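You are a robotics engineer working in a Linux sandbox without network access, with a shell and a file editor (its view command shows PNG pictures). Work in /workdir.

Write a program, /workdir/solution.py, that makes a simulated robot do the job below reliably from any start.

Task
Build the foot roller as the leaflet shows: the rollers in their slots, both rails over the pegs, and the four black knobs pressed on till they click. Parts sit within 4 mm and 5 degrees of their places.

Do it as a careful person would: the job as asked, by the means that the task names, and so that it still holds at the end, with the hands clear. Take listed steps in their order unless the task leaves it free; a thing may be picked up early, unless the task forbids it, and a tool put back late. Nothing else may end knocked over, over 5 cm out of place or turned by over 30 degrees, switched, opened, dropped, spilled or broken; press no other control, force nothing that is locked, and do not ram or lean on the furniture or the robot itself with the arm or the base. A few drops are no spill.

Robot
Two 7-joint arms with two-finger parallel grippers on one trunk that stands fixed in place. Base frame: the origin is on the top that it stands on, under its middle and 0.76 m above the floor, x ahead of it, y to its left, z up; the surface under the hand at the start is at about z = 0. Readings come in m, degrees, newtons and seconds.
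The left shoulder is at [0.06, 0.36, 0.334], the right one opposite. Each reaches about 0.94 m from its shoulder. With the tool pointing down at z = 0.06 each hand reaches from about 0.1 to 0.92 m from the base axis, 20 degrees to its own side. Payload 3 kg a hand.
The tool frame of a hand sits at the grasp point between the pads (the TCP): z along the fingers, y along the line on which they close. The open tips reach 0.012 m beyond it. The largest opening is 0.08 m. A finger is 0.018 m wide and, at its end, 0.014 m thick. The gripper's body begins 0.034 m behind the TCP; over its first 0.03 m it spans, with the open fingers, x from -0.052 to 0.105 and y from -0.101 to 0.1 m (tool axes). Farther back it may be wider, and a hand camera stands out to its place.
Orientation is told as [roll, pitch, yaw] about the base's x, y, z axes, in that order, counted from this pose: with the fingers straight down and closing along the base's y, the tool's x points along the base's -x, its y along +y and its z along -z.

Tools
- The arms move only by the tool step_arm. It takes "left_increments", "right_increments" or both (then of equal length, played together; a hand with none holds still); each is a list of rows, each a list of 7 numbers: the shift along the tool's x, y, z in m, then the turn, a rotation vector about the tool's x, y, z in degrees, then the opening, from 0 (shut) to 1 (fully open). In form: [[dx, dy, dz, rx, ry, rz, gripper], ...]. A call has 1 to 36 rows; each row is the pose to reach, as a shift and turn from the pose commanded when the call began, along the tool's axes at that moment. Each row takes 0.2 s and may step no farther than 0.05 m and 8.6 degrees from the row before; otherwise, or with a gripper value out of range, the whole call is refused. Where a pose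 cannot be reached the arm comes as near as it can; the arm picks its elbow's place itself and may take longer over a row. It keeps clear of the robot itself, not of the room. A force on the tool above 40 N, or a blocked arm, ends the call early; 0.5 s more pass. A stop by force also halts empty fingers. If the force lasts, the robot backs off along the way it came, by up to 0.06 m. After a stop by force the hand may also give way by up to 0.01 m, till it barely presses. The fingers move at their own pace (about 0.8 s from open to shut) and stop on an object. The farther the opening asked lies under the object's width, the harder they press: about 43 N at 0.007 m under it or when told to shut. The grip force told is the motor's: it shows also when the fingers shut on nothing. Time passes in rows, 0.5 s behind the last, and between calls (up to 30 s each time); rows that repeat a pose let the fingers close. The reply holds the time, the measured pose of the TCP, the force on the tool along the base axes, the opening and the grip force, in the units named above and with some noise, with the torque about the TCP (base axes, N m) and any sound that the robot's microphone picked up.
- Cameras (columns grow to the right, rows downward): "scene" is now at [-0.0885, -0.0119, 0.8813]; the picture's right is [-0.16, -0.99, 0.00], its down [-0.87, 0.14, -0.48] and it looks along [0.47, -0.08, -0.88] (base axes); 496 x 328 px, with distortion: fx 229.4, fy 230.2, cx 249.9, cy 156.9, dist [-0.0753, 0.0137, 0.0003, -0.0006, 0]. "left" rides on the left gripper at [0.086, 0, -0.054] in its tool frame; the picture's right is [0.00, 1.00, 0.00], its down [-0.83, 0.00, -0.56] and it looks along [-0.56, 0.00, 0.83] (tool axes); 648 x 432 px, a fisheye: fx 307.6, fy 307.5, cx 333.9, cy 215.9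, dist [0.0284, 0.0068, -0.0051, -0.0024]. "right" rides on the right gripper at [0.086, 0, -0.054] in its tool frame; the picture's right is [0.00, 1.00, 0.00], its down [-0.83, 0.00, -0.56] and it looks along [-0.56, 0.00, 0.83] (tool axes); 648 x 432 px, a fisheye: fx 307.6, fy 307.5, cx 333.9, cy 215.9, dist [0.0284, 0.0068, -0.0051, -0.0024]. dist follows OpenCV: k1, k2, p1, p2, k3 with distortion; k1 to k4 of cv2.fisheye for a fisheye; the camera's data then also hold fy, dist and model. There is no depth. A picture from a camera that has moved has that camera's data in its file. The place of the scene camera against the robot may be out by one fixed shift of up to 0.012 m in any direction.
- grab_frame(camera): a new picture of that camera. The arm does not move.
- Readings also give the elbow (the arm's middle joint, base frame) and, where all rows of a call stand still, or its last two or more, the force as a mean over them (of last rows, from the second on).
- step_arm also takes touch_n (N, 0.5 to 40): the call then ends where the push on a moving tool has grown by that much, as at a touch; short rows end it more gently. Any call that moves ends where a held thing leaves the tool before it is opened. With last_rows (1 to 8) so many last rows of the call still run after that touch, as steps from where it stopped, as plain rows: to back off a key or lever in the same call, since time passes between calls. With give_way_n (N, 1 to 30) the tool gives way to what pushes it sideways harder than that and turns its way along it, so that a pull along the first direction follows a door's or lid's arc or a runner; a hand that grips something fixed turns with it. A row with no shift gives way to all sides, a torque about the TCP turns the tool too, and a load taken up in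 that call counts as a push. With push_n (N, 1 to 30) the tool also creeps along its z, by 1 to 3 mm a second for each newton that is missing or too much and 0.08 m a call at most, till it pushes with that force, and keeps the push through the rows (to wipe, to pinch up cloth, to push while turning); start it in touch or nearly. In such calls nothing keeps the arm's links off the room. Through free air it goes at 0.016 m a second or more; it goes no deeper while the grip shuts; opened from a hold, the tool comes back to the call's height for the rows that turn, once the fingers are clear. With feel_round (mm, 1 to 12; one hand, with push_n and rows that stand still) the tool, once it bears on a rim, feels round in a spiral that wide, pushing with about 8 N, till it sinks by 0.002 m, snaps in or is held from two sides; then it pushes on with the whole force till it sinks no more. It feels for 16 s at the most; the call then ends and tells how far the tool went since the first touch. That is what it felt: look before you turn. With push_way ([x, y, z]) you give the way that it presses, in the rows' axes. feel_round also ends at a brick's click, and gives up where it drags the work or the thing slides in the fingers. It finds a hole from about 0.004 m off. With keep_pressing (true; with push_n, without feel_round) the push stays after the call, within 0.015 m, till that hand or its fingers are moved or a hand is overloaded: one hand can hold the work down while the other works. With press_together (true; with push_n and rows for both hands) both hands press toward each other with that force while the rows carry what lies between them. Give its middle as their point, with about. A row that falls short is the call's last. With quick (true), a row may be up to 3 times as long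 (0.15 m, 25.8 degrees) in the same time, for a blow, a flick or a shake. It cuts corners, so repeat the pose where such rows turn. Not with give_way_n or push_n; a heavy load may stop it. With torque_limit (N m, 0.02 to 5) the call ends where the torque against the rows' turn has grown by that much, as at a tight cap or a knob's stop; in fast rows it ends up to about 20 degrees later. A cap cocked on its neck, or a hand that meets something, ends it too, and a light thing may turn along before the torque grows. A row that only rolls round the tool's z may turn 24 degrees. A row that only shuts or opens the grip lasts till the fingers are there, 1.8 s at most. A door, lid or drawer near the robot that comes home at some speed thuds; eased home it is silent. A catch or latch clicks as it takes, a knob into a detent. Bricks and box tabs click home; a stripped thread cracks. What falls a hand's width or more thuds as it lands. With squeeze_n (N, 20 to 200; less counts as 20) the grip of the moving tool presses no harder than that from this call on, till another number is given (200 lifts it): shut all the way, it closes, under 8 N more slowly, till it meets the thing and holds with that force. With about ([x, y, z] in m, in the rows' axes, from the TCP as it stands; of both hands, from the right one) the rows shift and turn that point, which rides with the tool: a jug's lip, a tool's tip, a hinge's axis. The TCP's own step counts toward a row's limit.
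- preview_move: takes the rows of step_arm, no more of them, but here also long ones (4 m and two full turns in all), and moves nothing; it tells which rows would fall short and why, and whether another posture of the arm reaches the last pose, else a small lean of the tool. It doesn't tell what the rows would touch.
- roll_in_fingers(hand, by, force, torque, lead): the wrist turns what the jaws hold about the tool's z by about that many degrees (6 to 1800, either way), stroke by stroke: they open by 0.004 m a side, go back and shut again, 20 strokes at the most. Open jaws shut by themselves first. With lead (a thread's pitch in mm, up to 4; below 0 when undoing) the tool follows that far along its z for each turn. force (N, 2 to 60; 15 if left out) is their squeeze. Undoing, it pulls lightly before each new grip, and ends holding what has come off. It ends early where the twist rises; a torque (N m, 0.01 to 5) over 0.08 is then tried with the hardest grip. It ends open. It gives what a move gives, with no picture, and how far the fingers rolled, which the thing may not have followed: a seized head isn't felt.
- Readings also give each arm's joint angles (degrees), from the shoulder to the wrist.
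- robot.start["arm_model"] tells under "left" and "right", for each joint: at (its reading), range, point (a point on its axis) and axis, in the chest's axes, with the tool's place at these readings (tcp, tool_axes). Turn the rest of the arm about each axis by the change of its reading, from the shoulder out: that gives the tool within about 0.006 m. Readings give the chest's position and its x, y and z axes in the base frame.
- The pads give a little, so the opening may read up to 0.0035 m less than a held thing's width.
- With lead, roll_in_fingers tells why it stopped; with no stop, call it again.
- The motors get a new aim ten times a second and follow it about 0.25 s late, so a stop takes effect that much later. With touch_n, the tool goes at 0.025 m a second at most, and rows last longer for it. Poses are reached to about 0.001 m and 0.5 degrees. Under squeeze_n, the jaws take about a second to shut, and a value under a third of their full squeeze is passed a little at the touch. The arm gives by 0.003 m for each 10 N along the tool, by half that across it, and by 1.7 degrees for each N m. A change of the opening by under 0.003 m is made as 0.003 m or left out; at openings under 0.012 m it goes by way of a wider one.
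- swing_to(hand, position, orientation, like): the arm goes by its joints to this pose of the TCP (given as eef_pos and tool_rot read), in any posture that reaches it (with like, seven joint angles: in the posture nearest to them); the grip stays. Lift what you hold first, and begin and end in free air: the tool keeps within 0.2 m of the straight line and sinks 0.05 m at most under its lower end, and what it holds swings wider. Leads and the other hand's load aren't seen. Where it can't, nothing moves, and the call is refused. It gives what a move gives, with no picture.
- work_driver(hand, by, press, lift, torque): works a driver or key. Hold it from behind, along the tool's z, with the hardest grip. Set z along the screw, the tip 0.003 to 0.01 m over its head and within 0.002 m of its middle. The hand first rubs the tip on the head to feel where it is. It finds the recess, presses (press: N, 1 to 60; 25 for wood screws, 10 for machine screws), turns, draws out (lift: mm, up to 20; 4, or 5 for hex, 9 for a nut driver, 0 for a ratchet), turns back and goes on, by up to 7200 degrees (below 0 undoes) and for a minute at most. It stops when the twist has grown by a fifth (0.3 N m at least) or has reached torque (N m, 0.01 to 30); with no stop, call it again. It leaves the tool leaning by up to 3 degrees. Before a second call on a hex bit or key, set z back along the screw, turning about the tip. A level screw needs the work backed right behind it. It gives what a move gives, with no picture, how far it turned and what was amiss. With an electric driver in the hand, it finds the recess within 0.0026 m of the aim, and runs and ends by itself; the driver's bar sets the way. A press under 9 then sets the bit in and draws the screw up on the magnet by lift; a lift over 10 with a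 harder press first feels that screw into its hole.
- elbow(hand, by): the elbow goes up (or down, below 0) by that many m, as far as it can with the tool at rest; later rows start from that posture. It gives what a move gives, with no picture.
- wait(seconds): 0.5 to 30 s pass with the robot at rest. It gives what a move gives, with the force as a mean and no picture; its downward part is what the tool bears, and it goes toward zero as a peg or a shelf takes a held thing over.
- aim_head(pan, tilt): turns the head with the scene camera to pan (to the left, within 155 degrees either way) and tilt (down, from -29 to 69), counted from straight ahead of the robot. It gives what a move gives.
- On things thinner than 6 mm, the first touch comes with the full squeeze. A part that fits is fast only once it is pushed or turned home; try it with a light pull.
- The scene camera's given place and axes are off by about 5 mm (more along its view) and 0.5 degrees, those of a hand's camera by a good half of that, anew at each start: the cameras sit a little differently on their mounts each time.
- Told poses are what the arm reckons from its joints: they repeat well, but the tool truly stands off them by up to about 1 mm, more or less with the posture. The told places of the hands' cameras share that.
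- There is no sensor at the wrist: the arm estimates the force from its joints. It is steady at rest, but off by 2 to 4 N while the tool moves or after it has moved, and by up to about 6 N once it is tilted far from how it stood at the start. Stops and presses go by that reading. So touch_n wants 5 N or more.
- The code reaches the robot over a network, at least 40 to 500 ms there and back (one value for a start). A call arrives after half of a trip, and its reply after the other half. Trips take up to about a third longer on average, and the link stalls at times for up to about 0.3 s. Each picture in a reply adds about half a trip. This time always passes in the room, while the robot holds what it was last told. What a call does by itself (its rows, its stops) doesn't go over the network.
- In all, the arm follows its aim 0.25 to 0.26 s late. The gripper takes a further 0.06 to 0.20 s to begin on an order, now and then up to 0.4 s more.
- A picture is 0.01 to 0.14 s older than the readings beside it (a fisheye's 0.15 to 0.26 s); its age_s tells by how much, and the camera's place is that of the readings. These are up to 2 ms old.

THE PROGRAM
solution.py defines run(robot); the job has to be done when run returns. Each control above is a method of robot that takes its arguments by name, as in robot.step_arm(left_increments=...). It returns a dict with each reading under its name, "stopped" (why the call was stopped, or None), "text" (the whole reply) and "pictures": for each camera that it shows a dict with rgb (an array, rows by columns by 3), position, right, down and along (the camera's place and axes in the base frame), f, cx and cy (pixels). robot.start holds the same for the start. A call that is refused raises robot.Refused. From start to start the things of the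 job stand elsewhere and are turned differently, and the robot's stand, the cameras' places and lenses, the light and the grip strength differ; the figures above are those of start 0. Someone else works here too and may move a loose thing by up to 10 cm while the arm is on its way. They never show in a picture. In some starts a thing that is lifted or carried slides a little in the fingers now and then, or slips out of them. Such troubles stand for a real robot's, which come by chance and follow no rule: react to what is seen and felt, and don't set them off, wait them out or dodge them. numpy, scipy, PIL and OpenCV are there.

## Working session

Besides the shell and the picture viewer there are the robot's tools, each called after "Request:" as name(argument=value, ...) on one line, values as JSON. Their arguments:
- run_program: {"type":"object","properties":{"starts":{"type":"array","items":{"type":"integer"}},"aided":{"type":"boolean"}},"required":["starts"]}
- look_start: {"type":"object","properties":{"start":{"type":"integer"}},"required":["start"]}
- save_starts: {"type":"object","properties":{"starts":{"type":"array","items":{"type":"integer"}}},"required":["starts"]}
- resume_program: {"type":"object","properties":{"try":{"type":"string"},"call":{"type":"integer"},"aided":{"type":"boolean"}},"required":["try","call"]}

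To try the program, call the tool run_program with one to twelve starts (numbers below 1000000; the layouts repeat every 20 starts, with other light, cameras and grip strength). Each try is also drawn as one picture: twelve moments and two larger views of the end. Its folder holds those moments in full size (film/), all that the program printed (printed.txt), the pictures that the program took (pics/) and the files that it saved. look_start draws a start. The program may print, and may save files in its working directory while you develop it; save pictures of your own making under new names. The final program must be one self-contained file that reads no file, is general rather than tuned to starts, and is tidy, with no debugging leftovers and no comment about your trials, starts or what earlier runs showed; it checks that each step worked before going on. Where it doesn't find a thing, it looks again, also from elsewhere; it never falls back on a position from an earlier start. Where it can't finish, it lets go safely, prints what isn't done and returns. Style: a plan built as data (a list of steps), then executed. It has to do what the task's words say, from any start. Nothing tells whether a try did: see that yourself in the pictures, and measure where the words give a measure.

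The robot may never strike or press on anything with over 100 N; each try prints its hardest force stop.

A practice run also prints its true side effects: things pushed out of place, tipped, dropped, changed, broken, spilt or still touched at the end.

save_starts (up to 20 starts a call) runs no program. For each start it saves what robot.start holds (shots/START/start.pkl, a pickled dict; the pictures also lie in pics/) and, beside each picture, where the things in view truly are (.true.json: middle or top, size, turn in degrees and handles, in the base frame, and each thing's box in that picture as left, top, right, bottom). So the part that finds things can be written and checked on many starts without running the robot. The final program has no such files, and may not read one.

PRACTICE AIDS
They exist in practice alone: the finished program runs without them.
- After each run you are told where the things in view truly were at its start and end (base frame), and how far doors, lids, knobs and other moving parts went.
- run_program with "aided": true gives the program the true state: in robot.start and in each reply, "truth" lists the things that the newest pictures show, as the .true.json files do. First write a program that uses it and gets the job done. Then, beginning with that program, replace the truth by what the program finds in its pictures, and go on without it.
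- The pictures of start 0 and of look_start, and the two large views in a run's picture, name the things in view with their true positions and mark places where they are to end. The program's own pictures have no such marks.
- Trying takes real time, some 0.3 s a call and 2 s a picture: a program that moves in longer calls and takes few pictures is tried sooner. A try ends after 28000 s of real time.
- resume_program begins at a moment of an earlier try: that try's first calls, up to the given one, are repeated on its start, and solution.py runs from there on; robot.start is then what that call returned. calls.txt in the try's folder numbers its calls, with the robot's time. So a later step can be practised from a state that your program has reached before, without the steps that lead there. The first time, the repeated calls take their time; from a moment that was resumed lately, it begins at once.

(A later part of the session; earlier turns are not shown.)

Request:
run_program(starts=[7,16,11,4], aided=true)

```text
start 7: the program crashed; ended at 279 s after 193 calls; force stops 1, the hardest at 40 N; side effects: roller knob is still touched; picture: runs/006_start7/film.png
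truly, at the start (base frame, m): foot roller frame middle [0.267, -0.047, 0.034], turned -88.0 degrees; ribbed roller middle [0.254, 0.182, 0.021], turned 8.0 degrees; knobbly roller middle [0.161, 0.169, 0.021], turned 8.0 degrees; beaded roller middle [0.207, 0.175, 0.021], turned 8.0 degrees; beaded roller middle [0.347, 0.195, 0.021], turned 8.0 degrees; knobbly roller middle [0.395, 0.202, 0.021], turned -172.0 degrees; ribbed roller middle [0.302, 0.189, 0.021], turned -172.0 degrees; keeper rail middle [0.298, -0.199, 0.021], turned -91.0 degrees; keeper rail middle [0.298, -0.253, 0.021], turned -91.0 degrees; press knob middle [0.206, -0.315, 0.014], turned -91.0 degrees; press knob middle [0.266, -0.316, 0.014], turned -91.0 degrees; press knob middle [0.326, -0.317, 0.014], turned -91.0 degrees; press knob middle [0.386, -0.318, 0.014], turned -91.0 degrees; foot roller leaflet middle [0.596, -0.07, 0.133], turned -92.0 degrees; table box left latch middle [0.237, -0.427, 0.119], turned to 148.0 degrees (shut 0.0, open 150.0); table box carry handle middle [0.487, -0.59, 0.018], turned to -0.0 degrees (shut 0.0, open 92.0)
truly, at the end (base frame, m): foot roller frame middle [0.262, -0.045, 0.034], turned -89.0 degrees; ribbed roller middle [0.151, -0.046, 0.038], turned 1.0 degrees; knobbly roller middle [0.196, -0.045, 0.038], turned -179.0 degrees; beaded roller middle [0.24, -0.046, 0.038], turned 2.0 degrees; beaded roller middle [0.284, -0.045, 0.038], turned 2.0 degrees; knobbly roller middle [0.328, -0.044, 0.038], turned -178.0 degrees; ribbed roller middle [0.372, -0.043, 0.038], turned -179.0 degrees; keeper rail middle [0.26, 0.027, 0.049], turned -89.0 degrees; keeper rail middle [0.264, -0.117, 0.049], turned -89.0 degrees; press knob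 middle [0.206, -0.315, 0.014], turned -91.0 degrees; press knob middle [0.266, -0.316, 0.014], turned -91.0 degrees; press knob middle [0.352, -0.115, 0.066], turned 1.0 degrees; press knob middle [0.375, -0.212, 0.102], turned -145.0 degrees; right foot roller parts tray middle [0.297, -0.256, 0.008], turned -91.0 degrees; table box left latch middle [0.237, -0.427, 0.119], turned to 148.0 degrees (shut 0.0, open 150.0); foot roller leaflet middle [0.596, -0.07, 0.133], turned -92.0 degrees
truly, parts that move: table box left latch turns from 0 (shut) to 150 (open) degrees: 148 at the start, 148 to 148 on the way, 148 at the end; table box carry handle turns from 0 (shut) to 92 (open) degrees: -0 at the start, -0 to -0 on the way, -0 at the end
.1, 36.2] stop None []
right t 275.7 want [ 0.386 -0.318  0.11 ] got [0.3858, -0.3175, 0.1098] [-0.4, -0.1, -89.9] F [-0.4, 0.5, -1.4] T [0.03, -0.14, -0.06] op 0.0183 32.4 J [115.2, 36.1, -91.7, 163.0, 66.2, 40.2, 52.6] stop None []
IK [ 36. -17.   0. 163.  -0.  34. -55.] 0.0
REFUSED it found no way there; nothing moved
right t 277.9 want [0.3479 0.0285 0.11  ] got [0.3748, -0.2121, 0.1094] [-0.1, 0.1, -144.4] F [-0.9, -0.8, -0.7] T [0.01, -0.16, 0.03] op 0.0183 32.2 J [128.5, 55.7, -87.4, 158.5, 78.4, 57.5, 118.6] stop None []
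   >> right hand out of reach, approached as far as the arm can: row 8 (row 8: joint 7 at its end (1 is at the shoulder); short by 0.015 m and 8.0 degrees)
SNAP kn3_side
MOVED beaded roller [0.284, -0.045, 0.038] [0.24, -0.046, 0.038] 2.0 2.0 90
MOVED beaded roller [0.24, -0.046, 0.038] [0.284, -0.045, 0.038] 2.0 2.0 90
MOVED knobbly roller [0.328, -0.044, 0.038] [0.196, -0.045, 0.038] -178.0 -179.0 90
MOVED knobbly roller [0.196, -0.045, 0.038] [0.328, -0.044, 0.038] -179.0 -178.0 90
MOVED ribbed roller [0.372, -0.043, 0.038] [0.151, -0.046, 0.038] -179.0 1.0 90
MOVED ribbed roller [0.151, -0.046, 0.038] [0.372, -0.043, 0.038] 1.0 -179.0 90
HELD kn3 press knob [ 0.2  0.1 -7.4] yaw -145.0 tilt 0 op 0.0183 [0.375, -0.212, 0.102]
right t 278.8 want [0.3477 0.0284 0.0894] got [0.3746, -0.2123, 0.1093] [-0.1, 0.1, -144.3] F [-0.8, -0.5, -0.7] T [-0.02, -0.15, 0.03] op 0.0183 32.3 J [128.5, 55.7, -87.4, 158.5, 78.4, 57.5, 118.6] stop None []
   >> right hand out of reach, approached as far as the arm can: row 1 (row 1: joint 7 at its end (1 is at the shoulder); short by 0.015 m and 8.0 degrees)
Traceback (most recent call last):
  File "solution.py", line 141, in run
    b.move(h,fr(u,v,0.062)-d,[0,0,yp],step=0.004,touch_n=8); snd()
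    ~~~~~~^^^^^^^^^^^^^^^^^^^^^^^^^^^^^^^^^^^^^^^^^^^^^^^^^
  File "solution.py", line 16, in move
    s.last=s.r.step_arm(**{h+'_increments':s.rows(h,p,rpy,g,step,hold)},**kw)
           ~~~~~~~~~~~~^^^^^^^^^^^^^^^^^^^^^^^^^^^^^^^^^^^^^^^^^^^^^^^^^^^^^^
Refused: the rows must be a list of 1 to 36 entries

start 16: the program ran to its end; ended at 326 s after 200 calls; force stops 1, the hardest at 40 N; side effects: none; picture: runs/006_start16/film.png
truly, at the start (base frame, m): foot roller frame middle [0.309, -0.128, 0.034], turned -96.0 degrees; ribbed roller middle [0.311, 0.114, 0.021], turned 4.0 degrees; knobbly roller middle [0.217, 0.107, 0.021], turned 4.0 degrees; beaded roller middle [0.264, 0.11, 0.021], turned 4.0 degrees; beaded roller middle [0.405, 0.121, 0.021], turned 4.0 degrees; knobbly roller middle [0.453, 0.125, 0.021], turned -176.0 degrees; ribbed roller middle [0.36, 0.118, 0.021], turned -176.0 degrees; keeper rail middle [0.34, -0.296, 0.021], turned -90.0 degrees; keeper rail middle [0.34, -0.35, 0.021], turned -90.0 degrees; press knob middle [0.25, -0.413, 0.014], turned -90.0 degrees; press knob middle [0.31, -0.413, 0.014], turned -90.0 degrees; press knob middle [0.37, -0.413, 0.014], turned -90.0 degrees; press knob middle [0.43, -0.413, 0.014], turned -90.0 degrees; table box left latch middle [0.287, -0.527, 0.119], turned to 148.0 degrees (shut 0.0, open 150.0); foot roller leaflet middle [0.665, -0.153, 0.133], turned -90.0 degrees; left foot roller parts tray middle [0.335, 0.116, 0.013], turned -86.0 degrees
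truly, at the end (base frame, m): foot roller frame middle [0.307, -0.121, 0.034], turned -99.0 degrees; ribbed roller middle [0.198, -0.105, 0.038], turned -8.0 degrees; knobbly roller middle [0.242, -0.111, 0.038], turned 172.0 degrees; beaded roller middle [0.286, -0.117, 0.038], turned 172.0 degrees; beaded roller middle [0.33, -0.124, 0.038], turned -9.0 degrees; knobbly roller middle [0.373, -0.131, 0.038], turned 171.0 degrees; ribbed roller middle [0.417, -0.139, 0.038], turned 171.0 degrees; keeper rail middle [0.318, -0.05, 0.049], turned -99.0 degrees; keeper rail middle [0.296, -0.191, 0.049], turned -99.0 degrees; press knob middle [0.25, -0.413, 0.014], turned -90.0 degrees; press knob middle [0.31, -0.413, 0.014], turned -90.0 degrees; press knob middle [0.383, -0.205, 0.065], turned -10.0 degrees; press knob middle [0.405, -0.063, 0.066], turned 64.0 degrees; table box left latch middle [0.287, -0.527, 0.119], turned to 148.0 degrees (shut 0.0, open 150.0); sports vest middle [0.47, 0.657, 0.037], its own corners (two of the hem, then the upper outer ends) [[0.264, 0.697, 0.002], [0.693, 0.634, 0.009], [0.563, 0.665, 0.041], [0.338, 0.698, 0.04]], the middle of its top edge [0.446, 0.671, 0.072], 30% lying open; storage box middle [0.29, -0.7, 0.08], turned -89.0 degrees
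truly, parts that move: table box left latch turns from 0 (shut) to 150 (open) degrees: 148 at the start, 148 to 148 on the way, 148 at the end; table box carry handle turns from 0 (shut) to 92 (open) degrees: -0 at the start, -0 to -0 on the way, -0 at the end
, 0.102]
right t 297.2 want [ 0.4041 -0.0601  0.0899] got [0.4045, -0.0603, 0.0905] [-0.1, 0.0, 81.9] F [-1.0, 0.9, -0.8] T [-0.06, -0.16, -0.1] op 0.018 24.8 J [39.5, 12.8, 1.3, 145.6, -0.9, 21.5, -40.2] stop None []
right t 299.1 want [ 0.4041 -0.0601  0.0699] got [0.4047, -0.06, 0.074] [0.3, 0.0, 82.2] F [-1.1, -0.6, 2.0] T [0.12, -0.08, 0.0] op 0.018 25.3 J [39.1, 15.6, 1.7, 145.0, -0.8, 19.5, -40.7] stop stopped in row 6 (right hand): the force on the tool changed by as much as was asked; the commanded pose now lies on the row's line, as far along as the tool got []
right t 316.3 want None got [0.4057, -0.0632, 0.0729] [0.1, -0.3, 83.1] F [3.9, 5.5, 4.8] T [-0.07, 0.02, -0.14] op 0.0177 25.1 J [37.1, 15.6, 3.2, 145.5, -1.7, 18.8, -41.3] stop None []
   >> the right tool went since the first touch: [0.0013, -0.0036, -0.0009]
right t 317.9 want [ 0.4057 -0.0632  0.0729] got [0.4038, -0.0657, 0.0703] [0.1, 0.2, 81.2] F [0.1, 2.1, -0.3] T [-0.15, 0.19, -0.04] op 0.0295 0.1 J [37.9, 15.8, 2.3, 145.7, -2.2, 18.7, -39.0] stop None []
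right t 319.5 want [ 0.4034 -0.0598  0.14  ] got [0.4035, -0.06, 0.1402] [0.0, 0.1, 81.8] F [0.1, 1.1, -0.8] T [-0.03, -0.09, -0.03] op 0.0295 0.0 J [37.3, 4.8, 3.8, 146.0, -0.8, 29.3, -40.0] stop None []
right t 320.8 want [ 0.307 -0.119  0.18 ] got [0.3072, -0.1183, 0.1789] [0.0, 0.2, 82.0] F [0.0, 1.0, -1.0] T [0.01, -0.03, -0.04] op 0.08 0.0 J [39.4, -18.9, 5.7, 165.0, 3.1, 33.9, -39.7] stop None []
SNAP all_done
MOVED beaded roller [0.329, -0.123, 0.038] [0.286, -0.117, 0.038] -8.0 172.0 90
MOVED beaded roller [0.286, -0.117, 0.038] [0.33, -0.124, 0.038] 172.0 -9.0 90
MOVED knobbly roller [0.372, -0.129, 0.038] [0.242, -0.111, 0.038] 172.0 172.0 90
MOVED knobbly roller [0.242, -0.111, 0.038] [0.373, -0.131, 0.038] 172.0 171.0 90
MOVED ribbed roller [0.416, -0.136, 0.038] [0.198, -0.105, 0.038] 172.0 -8.0 90
MOVED ribbed roller [0.198, -0.105, 0.038] [0.417, -0.139, 0.038] -8.0 171.0 90
MOVED keeper rail [0.297, -0.191, 0.049] [0.318, -0.05, 0.049] -98.0 -99.0 0
MOVED keeper rail [0.318, -0.05, 0.049] [0.296, -0.191, 0.049] -99.0 -99.0 0
right t 323.7 want [ 0.4 -0.3  0.3] got [0.4001, -0.3006, 0.3007] [0.0, 0.2, -0.2] F [0.3, 1.6, 0.0] T [-0.15, 0.09, -0.11] op 0.08 0.0 J [7.6, -34.7, 2.2, 156.5, 1.6, 58.3, 8.8] stop None []
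right t 326.2 want [ 0.42 -0.52  0.38] got [0.4213, -0.5191, 0.3792] [0.1, 0.1, 0.1] F [-0.6, 2.4, -0.3] T [-0.28, -0.06, 0.12] op 0.08 0.0 J [-4.4, -30.3, -16.9, 140.3, -8.9, 69.2, -16.0] stop None []

start 11: the program crashed; ended at 236 s after 165 calls; force stops 1, the hardest at 40 N; side effects: roller knob is still touched; picture: runs/006_start11/film.png
truly, at the start (base frame, m): foot roller frame middle [0.41, -0.089, 0.034], turned -89.0 degrees; ribbed roller middle [0.35, 0.15, 0.021], turned -6.0 degrees; knobbly roller middle [0.256, 0.159, 0.021], turned -6.0 degrees; beaded roller middle [0.303, 0.155, 0.021], turned -6.0 degrees; beaded roller middle [0.444, 0.141, 0.021], turned -6.0 degrees; knobbly roller middle [0.492, 0.137, 0.021], turned 175.0 degrees; ribbed roller middle [0.398, 0.146, 0.021], turned 175.0 degrees; keeper rail middle [0.336, -0.271, 0.021], turned -80.0 degrees; keeper rail middle [0.345, -0.324, 0.021], turned -80.0 degrees; press knob middle [0.267, -0.402, 0.014], turned -80.0 degrees; press knob middle [0.326, -0.392, 0.014], turned -80.0 degrees; press knob middle [0.385, -0.381, 0.014], turned -80.0 degrees; press knob middle [0.444, -0.371, 0.014], turned -80.0 degrees; table box left latch middle [0.337, -0.477, 0.119], turned to 148.0 degrees (shut 0.0, open 150.0); foot roller leaflet middle [0.694, -0.08, 0.133], turned -85.0 degrees; right foot roller parts tray middle [0.346, -0.327, 0.008], turned -80.0 degrees
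truly, at the end (base frame, m): foot roller frame middle [0.413, -0.087, 0.034], turned -89.0 degrees; ribbed roller middle [0.304, -0.089, 0.038], turned 1.0 degrees; knobbly roller middle [0.348, -0.089, 0.038], turned 1.0 degrees; beaded roller middle [0.39, -0.087, 0.038], turned 1.0 degrees; beaded roller middle [0.436, -0.087, 0.038], turned 1.0 degrees; knobbly roller middle [0.478, -0.087, 0.038], turned -180.0 degrees; ribbed roller middle [0.524, -0.088, 0.038], turned 0.0 degrees; keeper rail middle [0.413, -0.015, 0.049], turned -89.0 degrees; keeper rail middle [0.415, -0.16, 0.049], turned -89.0 degrees; press knob middle [0.267, -0.402, 0.014], turned -80.0 degrees; press knob middle [0.327, -0.264, 0.102], turned -141.0 degrees; press knob middle [0.385, -0.381, 0.014], turned -80.0 degrees; press knob middle [0.444, -0.371, 0.014], turned -80.0 degrees; right foot roller parts tray middle [0.346, -0.327, 0.008], turned -80.0 degrees; table box left latch middle [0.337, -0.477, 0.119], turned to 148.0 degrees (shut 0.0, open 150.0); storage box middle [0.34, -0.65, 0.08], turned -89.0 degrees
truly, parts that move: table box left latch turns from 0 (shut) to 150 (open) degrees: 148 at the start, 148 to 148 on the way, 148 at the end
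.11, -0.04, 0.02] op 0.0178 43.2 J [116.2, 46.4, -97.7, 172.9, 75.9, 47.7, 35.7] stop None []
IK [ 36. -17.   0. 163.  -0.  34. -55.] 0.0
REFUSED it found no way there; nothing moved
right t 234.8 want [ 0.3246 -0.0165  0.11  ] got [0.3259, -0.2639, 0.1099] [-0.4, 0.2, -150.3] F [1.9, -1.8, 0.4] T [0.19, 0.2, 0.16] op 0.0178 43.8 J [136.9, 70.9, -89.5, 169.4, 87.2, 71.4, 118.3] stop None []
   >> right hand out of reach, approached as far as the arm can: row 8 (row 8: joint 7 at its end (1 is at the shoulder); short by 0.003 m and 2.0 degrees)
SNAP kn1_side
MOVED beaded roller [0.436, -0.087, 0.038] [0.39, -0.087, 0.038] 1.0 1.0 90
MOVED beaded roller [0.39, -0.087, 0.038] [0.436, -0.087, 0.038] 1.0 1.0 90
MOVED knobbly roller [0.478, -0.087, 0.038] [0.348, -0.089, 0.038] -180.0 1.0 90
MOVED knobbly roller [0.348, -0.089, 0.038] [0.478, -0.087, 0.038] 1.0 -180.0 90
MOVED ribbed roller [0.524, -0.088, 0.038] [0.304, -0.089, 0.038] 0.0 1.0 90
MOVED ribbed roller [0.304, -0.089, 0.038] [0.524, -0.088, 0.038] 1.0 0.0 90
MOVED keeper rail [0.415, -0.16, 0.049] [0.413, -0.015, 0.049] -89.0 -89.0 0
MOVED keeper rail [0.413, -0.015, 0.049] [0.415, -0.16, 0.049] -89.0 -89.0 0
HELD kn1 press knob [ 0.1 -0.1 -7.9] yaw -140.0 tilt 0 op 0.0178 [0.326, -0.264, 0.102]
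right t 235.6 want [ 0.3245 -0.0164  0.0899] got [0.3268, -0.2648, 0.1095] [-0.4, 0.1, -150.8] F [1.5, -1.2, 0.6] T [0.14, 0.17, 0.18] op 0.0178 43.8 J [136.5, 72.9, -89.1, 169.3, 87.9, 73.3, 118.4] stop None []
   >> right hand out of reach, approached as far as the arm can: row 1 (row 1: joint 7 at its end (1 is at the shoulder); short by 0.016 m and 8.0 degrees)
Traceback (most recent call last):
  File "solution.py", line 141, in run
    b.move(h,fr(u,v,0.062)-d,[0,0,yp],step=0.004,touch_n=8); snd()
    ~~~~~~^^^^^^^^^^^^^^^^^^^^^^^^^^^^^^^^^^^^^^^^^^^^^^^^^
  File "solution.py", line 16, in move
    s.last=s.r.step_arm(**{h+'_increments':s.rows(h,p,rpy,g,step,hold)},**kw)
           ~~~~~~~~~~~~^^^^^^^^^^^^^^^^^^^^^^^^^^^^^^^^^^^^^^^^^^^^^^^^^^^^^^
Refused: the rows must be a list of 1 to 36 entries

start 4: the program ran to its end; ended at 356 s after 203 calls; force stops 2, the hardest at 40 N; side effects: none; picture: runs/006_start4/film.png
truly, at the start (base frame, m): foot roller frame middle [0.404, -0.084, 0.034], turned -88.0 degrees; ribbed roller middle [0.356, 0.151, 0.021], turned -7.0 degrees; knobbly roller middle [0.263, 0.163, 0.021], turned -7.0 degrees; beaded roller middle [0.309, 0.157, 0.021], turned -7.0 degrees; beaded roller middle [0.449, 0.138, 0.021], turned -7.0 degrees; knobbly roller middle [0.497, 0.132, 0.021], turned 173.0 degrees; ribbed roller middle [0.404, 0.144, 0.021], turned 173.0 degrees; keeper rail middle [0.392, -0.252, 0.021], turned -88.0 degrees; keeper rail middle [0.394, -0.306, 0.021], turned -88.0 degrees; press knob middle [0.307, -0.373, 0.014], turned -88.0 degrees; press knob middle [0.367, -0.37, 0.014], turned -88.0 degrees; press knob middle [0.427, -0.368, 0.014], turned -88.0 degrees; press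 knob middle [0.487, -0.365, 0.014], turned -88.0 degrees; table box left latch middle [0.337, -0.477, 0.119], turned to 148.0 degrees (shut 0.0, open 150.0); foot roller leaflet middle [0.718, -0.099, 0.133], turned -85.0 degrees; right foot roller parts tray middle [0.394, -0.309, 0.008], turned -88.0 degrees
truly, at the end (base frame, m): foot roller frame middle [0.411, -0.094, 0.034], turned -80.0 degrees; ribbed roller middle [0.303, -0.114, 0.038], turned 10.0 degrees; knobbly roller middle [0.346, -0.105, 0.038], turned -170.0 degrees; beaded roller middle [0.39, -0.097, 0.038], turned -170.0 degrees; beaded roller middle [0.433, -0.091, 0.038], turned 10.0 degrees; knobbly roller middle [0.477, -0.084, 0.038], turned -170.0 degrees; ribbed roller middle [0.52, -0.077, 0.038], turned -170.0 degrees; keeper rail middle [0.4, -0.024, 0.049], turned -80.0 degrees; keeper rail middle [0.424, -0.165, 0.049], turned -80.0 degrees; press knob middle [0.306, -0.373, 0.014], turned -88.0 degrees; press knob middle [0.312, -0.039, 0.066], turned 124.0 degrees; press knob middle [0.51, -0.151, 0.066], turned -13.0 degrees; press knob middle [0.486, -0.008, 0.066], turned 77.0 degrees; table box left latch middle [0.337, -0.477, 0.119], turned to 148.0 degrees (shut 0.0, open 150.0); storage box middle [0.34, -0.65, 0.08], turned -89.0 degrees; tee shirt middle [0.536, 0.41, 0.022], its own corners (two of the hem, then the upper outer ends) [[0.791, 0.296, 0.003], [0.79, 0.459, 0.009], [0.446, 0.505, 0.035], [0.435, 0.303, 0.046]], the middle of its top edge [0.315, 0.414, 0.008], 34% lying open
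truly, parts that move: table box left latch turns from 0 (shut) to 150 (open) degrees: 148 at the start, 148 to 148 on the way, 148 at the end; table box carry handle turns from 0 (shut) to 92 (open) degrees: -0 at the start, -0 to -0 on the way, -0 at the end
-0.113, 0.038] [0.52, -0.082, 0.038] 9.0 -171.0 90
HELD kn3 press knob [-0.4 -0.3 -8.4] yaw 77.0 tilt 0 op 0.0174 [0.485, -0.013, 0.101]
right t 327.5 want [ 0.4863 -0.0129  0.0904] got [0.4857, -0.0132, 0.0905] [-0.1, 0.2, 99.2] F [-1.6, 1.0, 0.8] T [0.26, -0.28, 0.0] op 0.0174 36.7 J [37.5, 23.3, 1.6, 127.3, -1.7, 29.4, -58.8] stop None []
right t 329.3 want [ 0.4863 -0.0129  0.0704] got [0.4872, -0.0126, 0.0737] [0.2, -0.4, 98.6] F [-3.7, -0.7, 7.1] T [0.1, -0.28, -0.05] op 0.0174 36.5 J [36.8, 25.8, 2.1, 126.6, -1.0, 27.6, -59.0] stop None []
right t 346.1 want None got [0.4863, -0.0081, 0.0739] [0.2, -0.2, 97.9] F [-7.7, -3.4, 7.9] T [-0.02, -0.32, -0.26] op 0.0174 37.3 J [36.0, 26.1, 3.2, 126.1, -2.5, 28.0, -56.8] stop None []
   >> the right tool went since the first touch: [-0.0009, 0.0046, -0.0001]
right t 347.9 want [ 0.4863 -0.0081  0.0739] got [0.4869, -0.0078, 0.0701] [-0.3, -0.1, 100.0] F [-2.3, 0.7, -0.7] T [0.03, -0.37, -0.14] op 0.0304 0.0 J [35.9, 26.6, 3.3, 126.2, -3.4, 27.0, -58.0] stop None []
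right t 349.5 want [ 0.4859 -0.0132  0.14  ] got [0.4863, -0.0137, 0.1398] [0.2, 0.3, 98.9] F [-2.2, 2.2, -0.5] T [0.07, -0.4, -0.15] op 0.0304 0.0 J [34.7, 17.2, 4.4, 127.3, -2.4, 35.9, -58.1] stop None []
right t 350.9 want [ 0.411 -0.098  0.18 ] got [0.4114, -0.0981, 0.1804] [0.1, -0.4, 98.9] F [-1.6, 0.2, -1.1] T [0.25, -0.22, -0.17] op 0.08 0.0 J [32.1, -3.6, 4.6, 148.6, 1.2, 34.9, -63.2] stop None []
SNAP all_done
MOVED foot roller frame [0.411, -0.098, 0.034] [0.411, -0.094, 0.034] -81.0 -80.0 0
MOVED beaded roller [0.433, -0.095, 0.038] [0.39, -0.097, 0.038] 9.0 -170.0 90
MOVED beaded roller [0.39, -0.097, 0.038] [0.433, -0.091, 0.038] -170.0 10.0 90
MOVED knobbly roller [0.477, -0.089, 0.038] [0.346, -0.105, 0.038] -171.0 -170.0 90
MOVED knobbly roller [0.346, -0.105, 0.038] [0.477, -0.084, 0.038] -170.0 -170.0 90
MOVED ribbed roller [0.52, -0.082, 0.038] [0.303, -0.114, 0.038] -171.0 10.0 90
MOVED ribbed roller [0.303, -0.114, 0.038] [0.52, -0.077, 0.038] 10.0 -170.0 90
MOVED keeper rail [0.422, -0.169, 0.049] [0.424, -0.165, 0.049] -82.0 -80.0 0
right t 354.2 want [ 0.4 -0.3  0.3] got [0.4001, -0.299, 0.3006] [-0.1, -0.2, 0.2] F [-1.8, 2.2, -0.5] T [-0.13, -0.3, -0.15] op 0.08 0.0 J [7.7, -34.8, 2.5, 156.7, 1.6, 57.9, 8.7] stop None []
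right t 356.2 want [ 0.42 -0.52  0.38] got [0.4195, -0.5203, 0.3801] [0.0, -0.2, 0.1] F [-1.1, 1.3, -0.2] T [0.11, -0.08, -0.03] op 0.08 0.0 J [-4.6, -30.7, -16.9, 140.5, -9.1, 69.2, -16.1] stop None []
```

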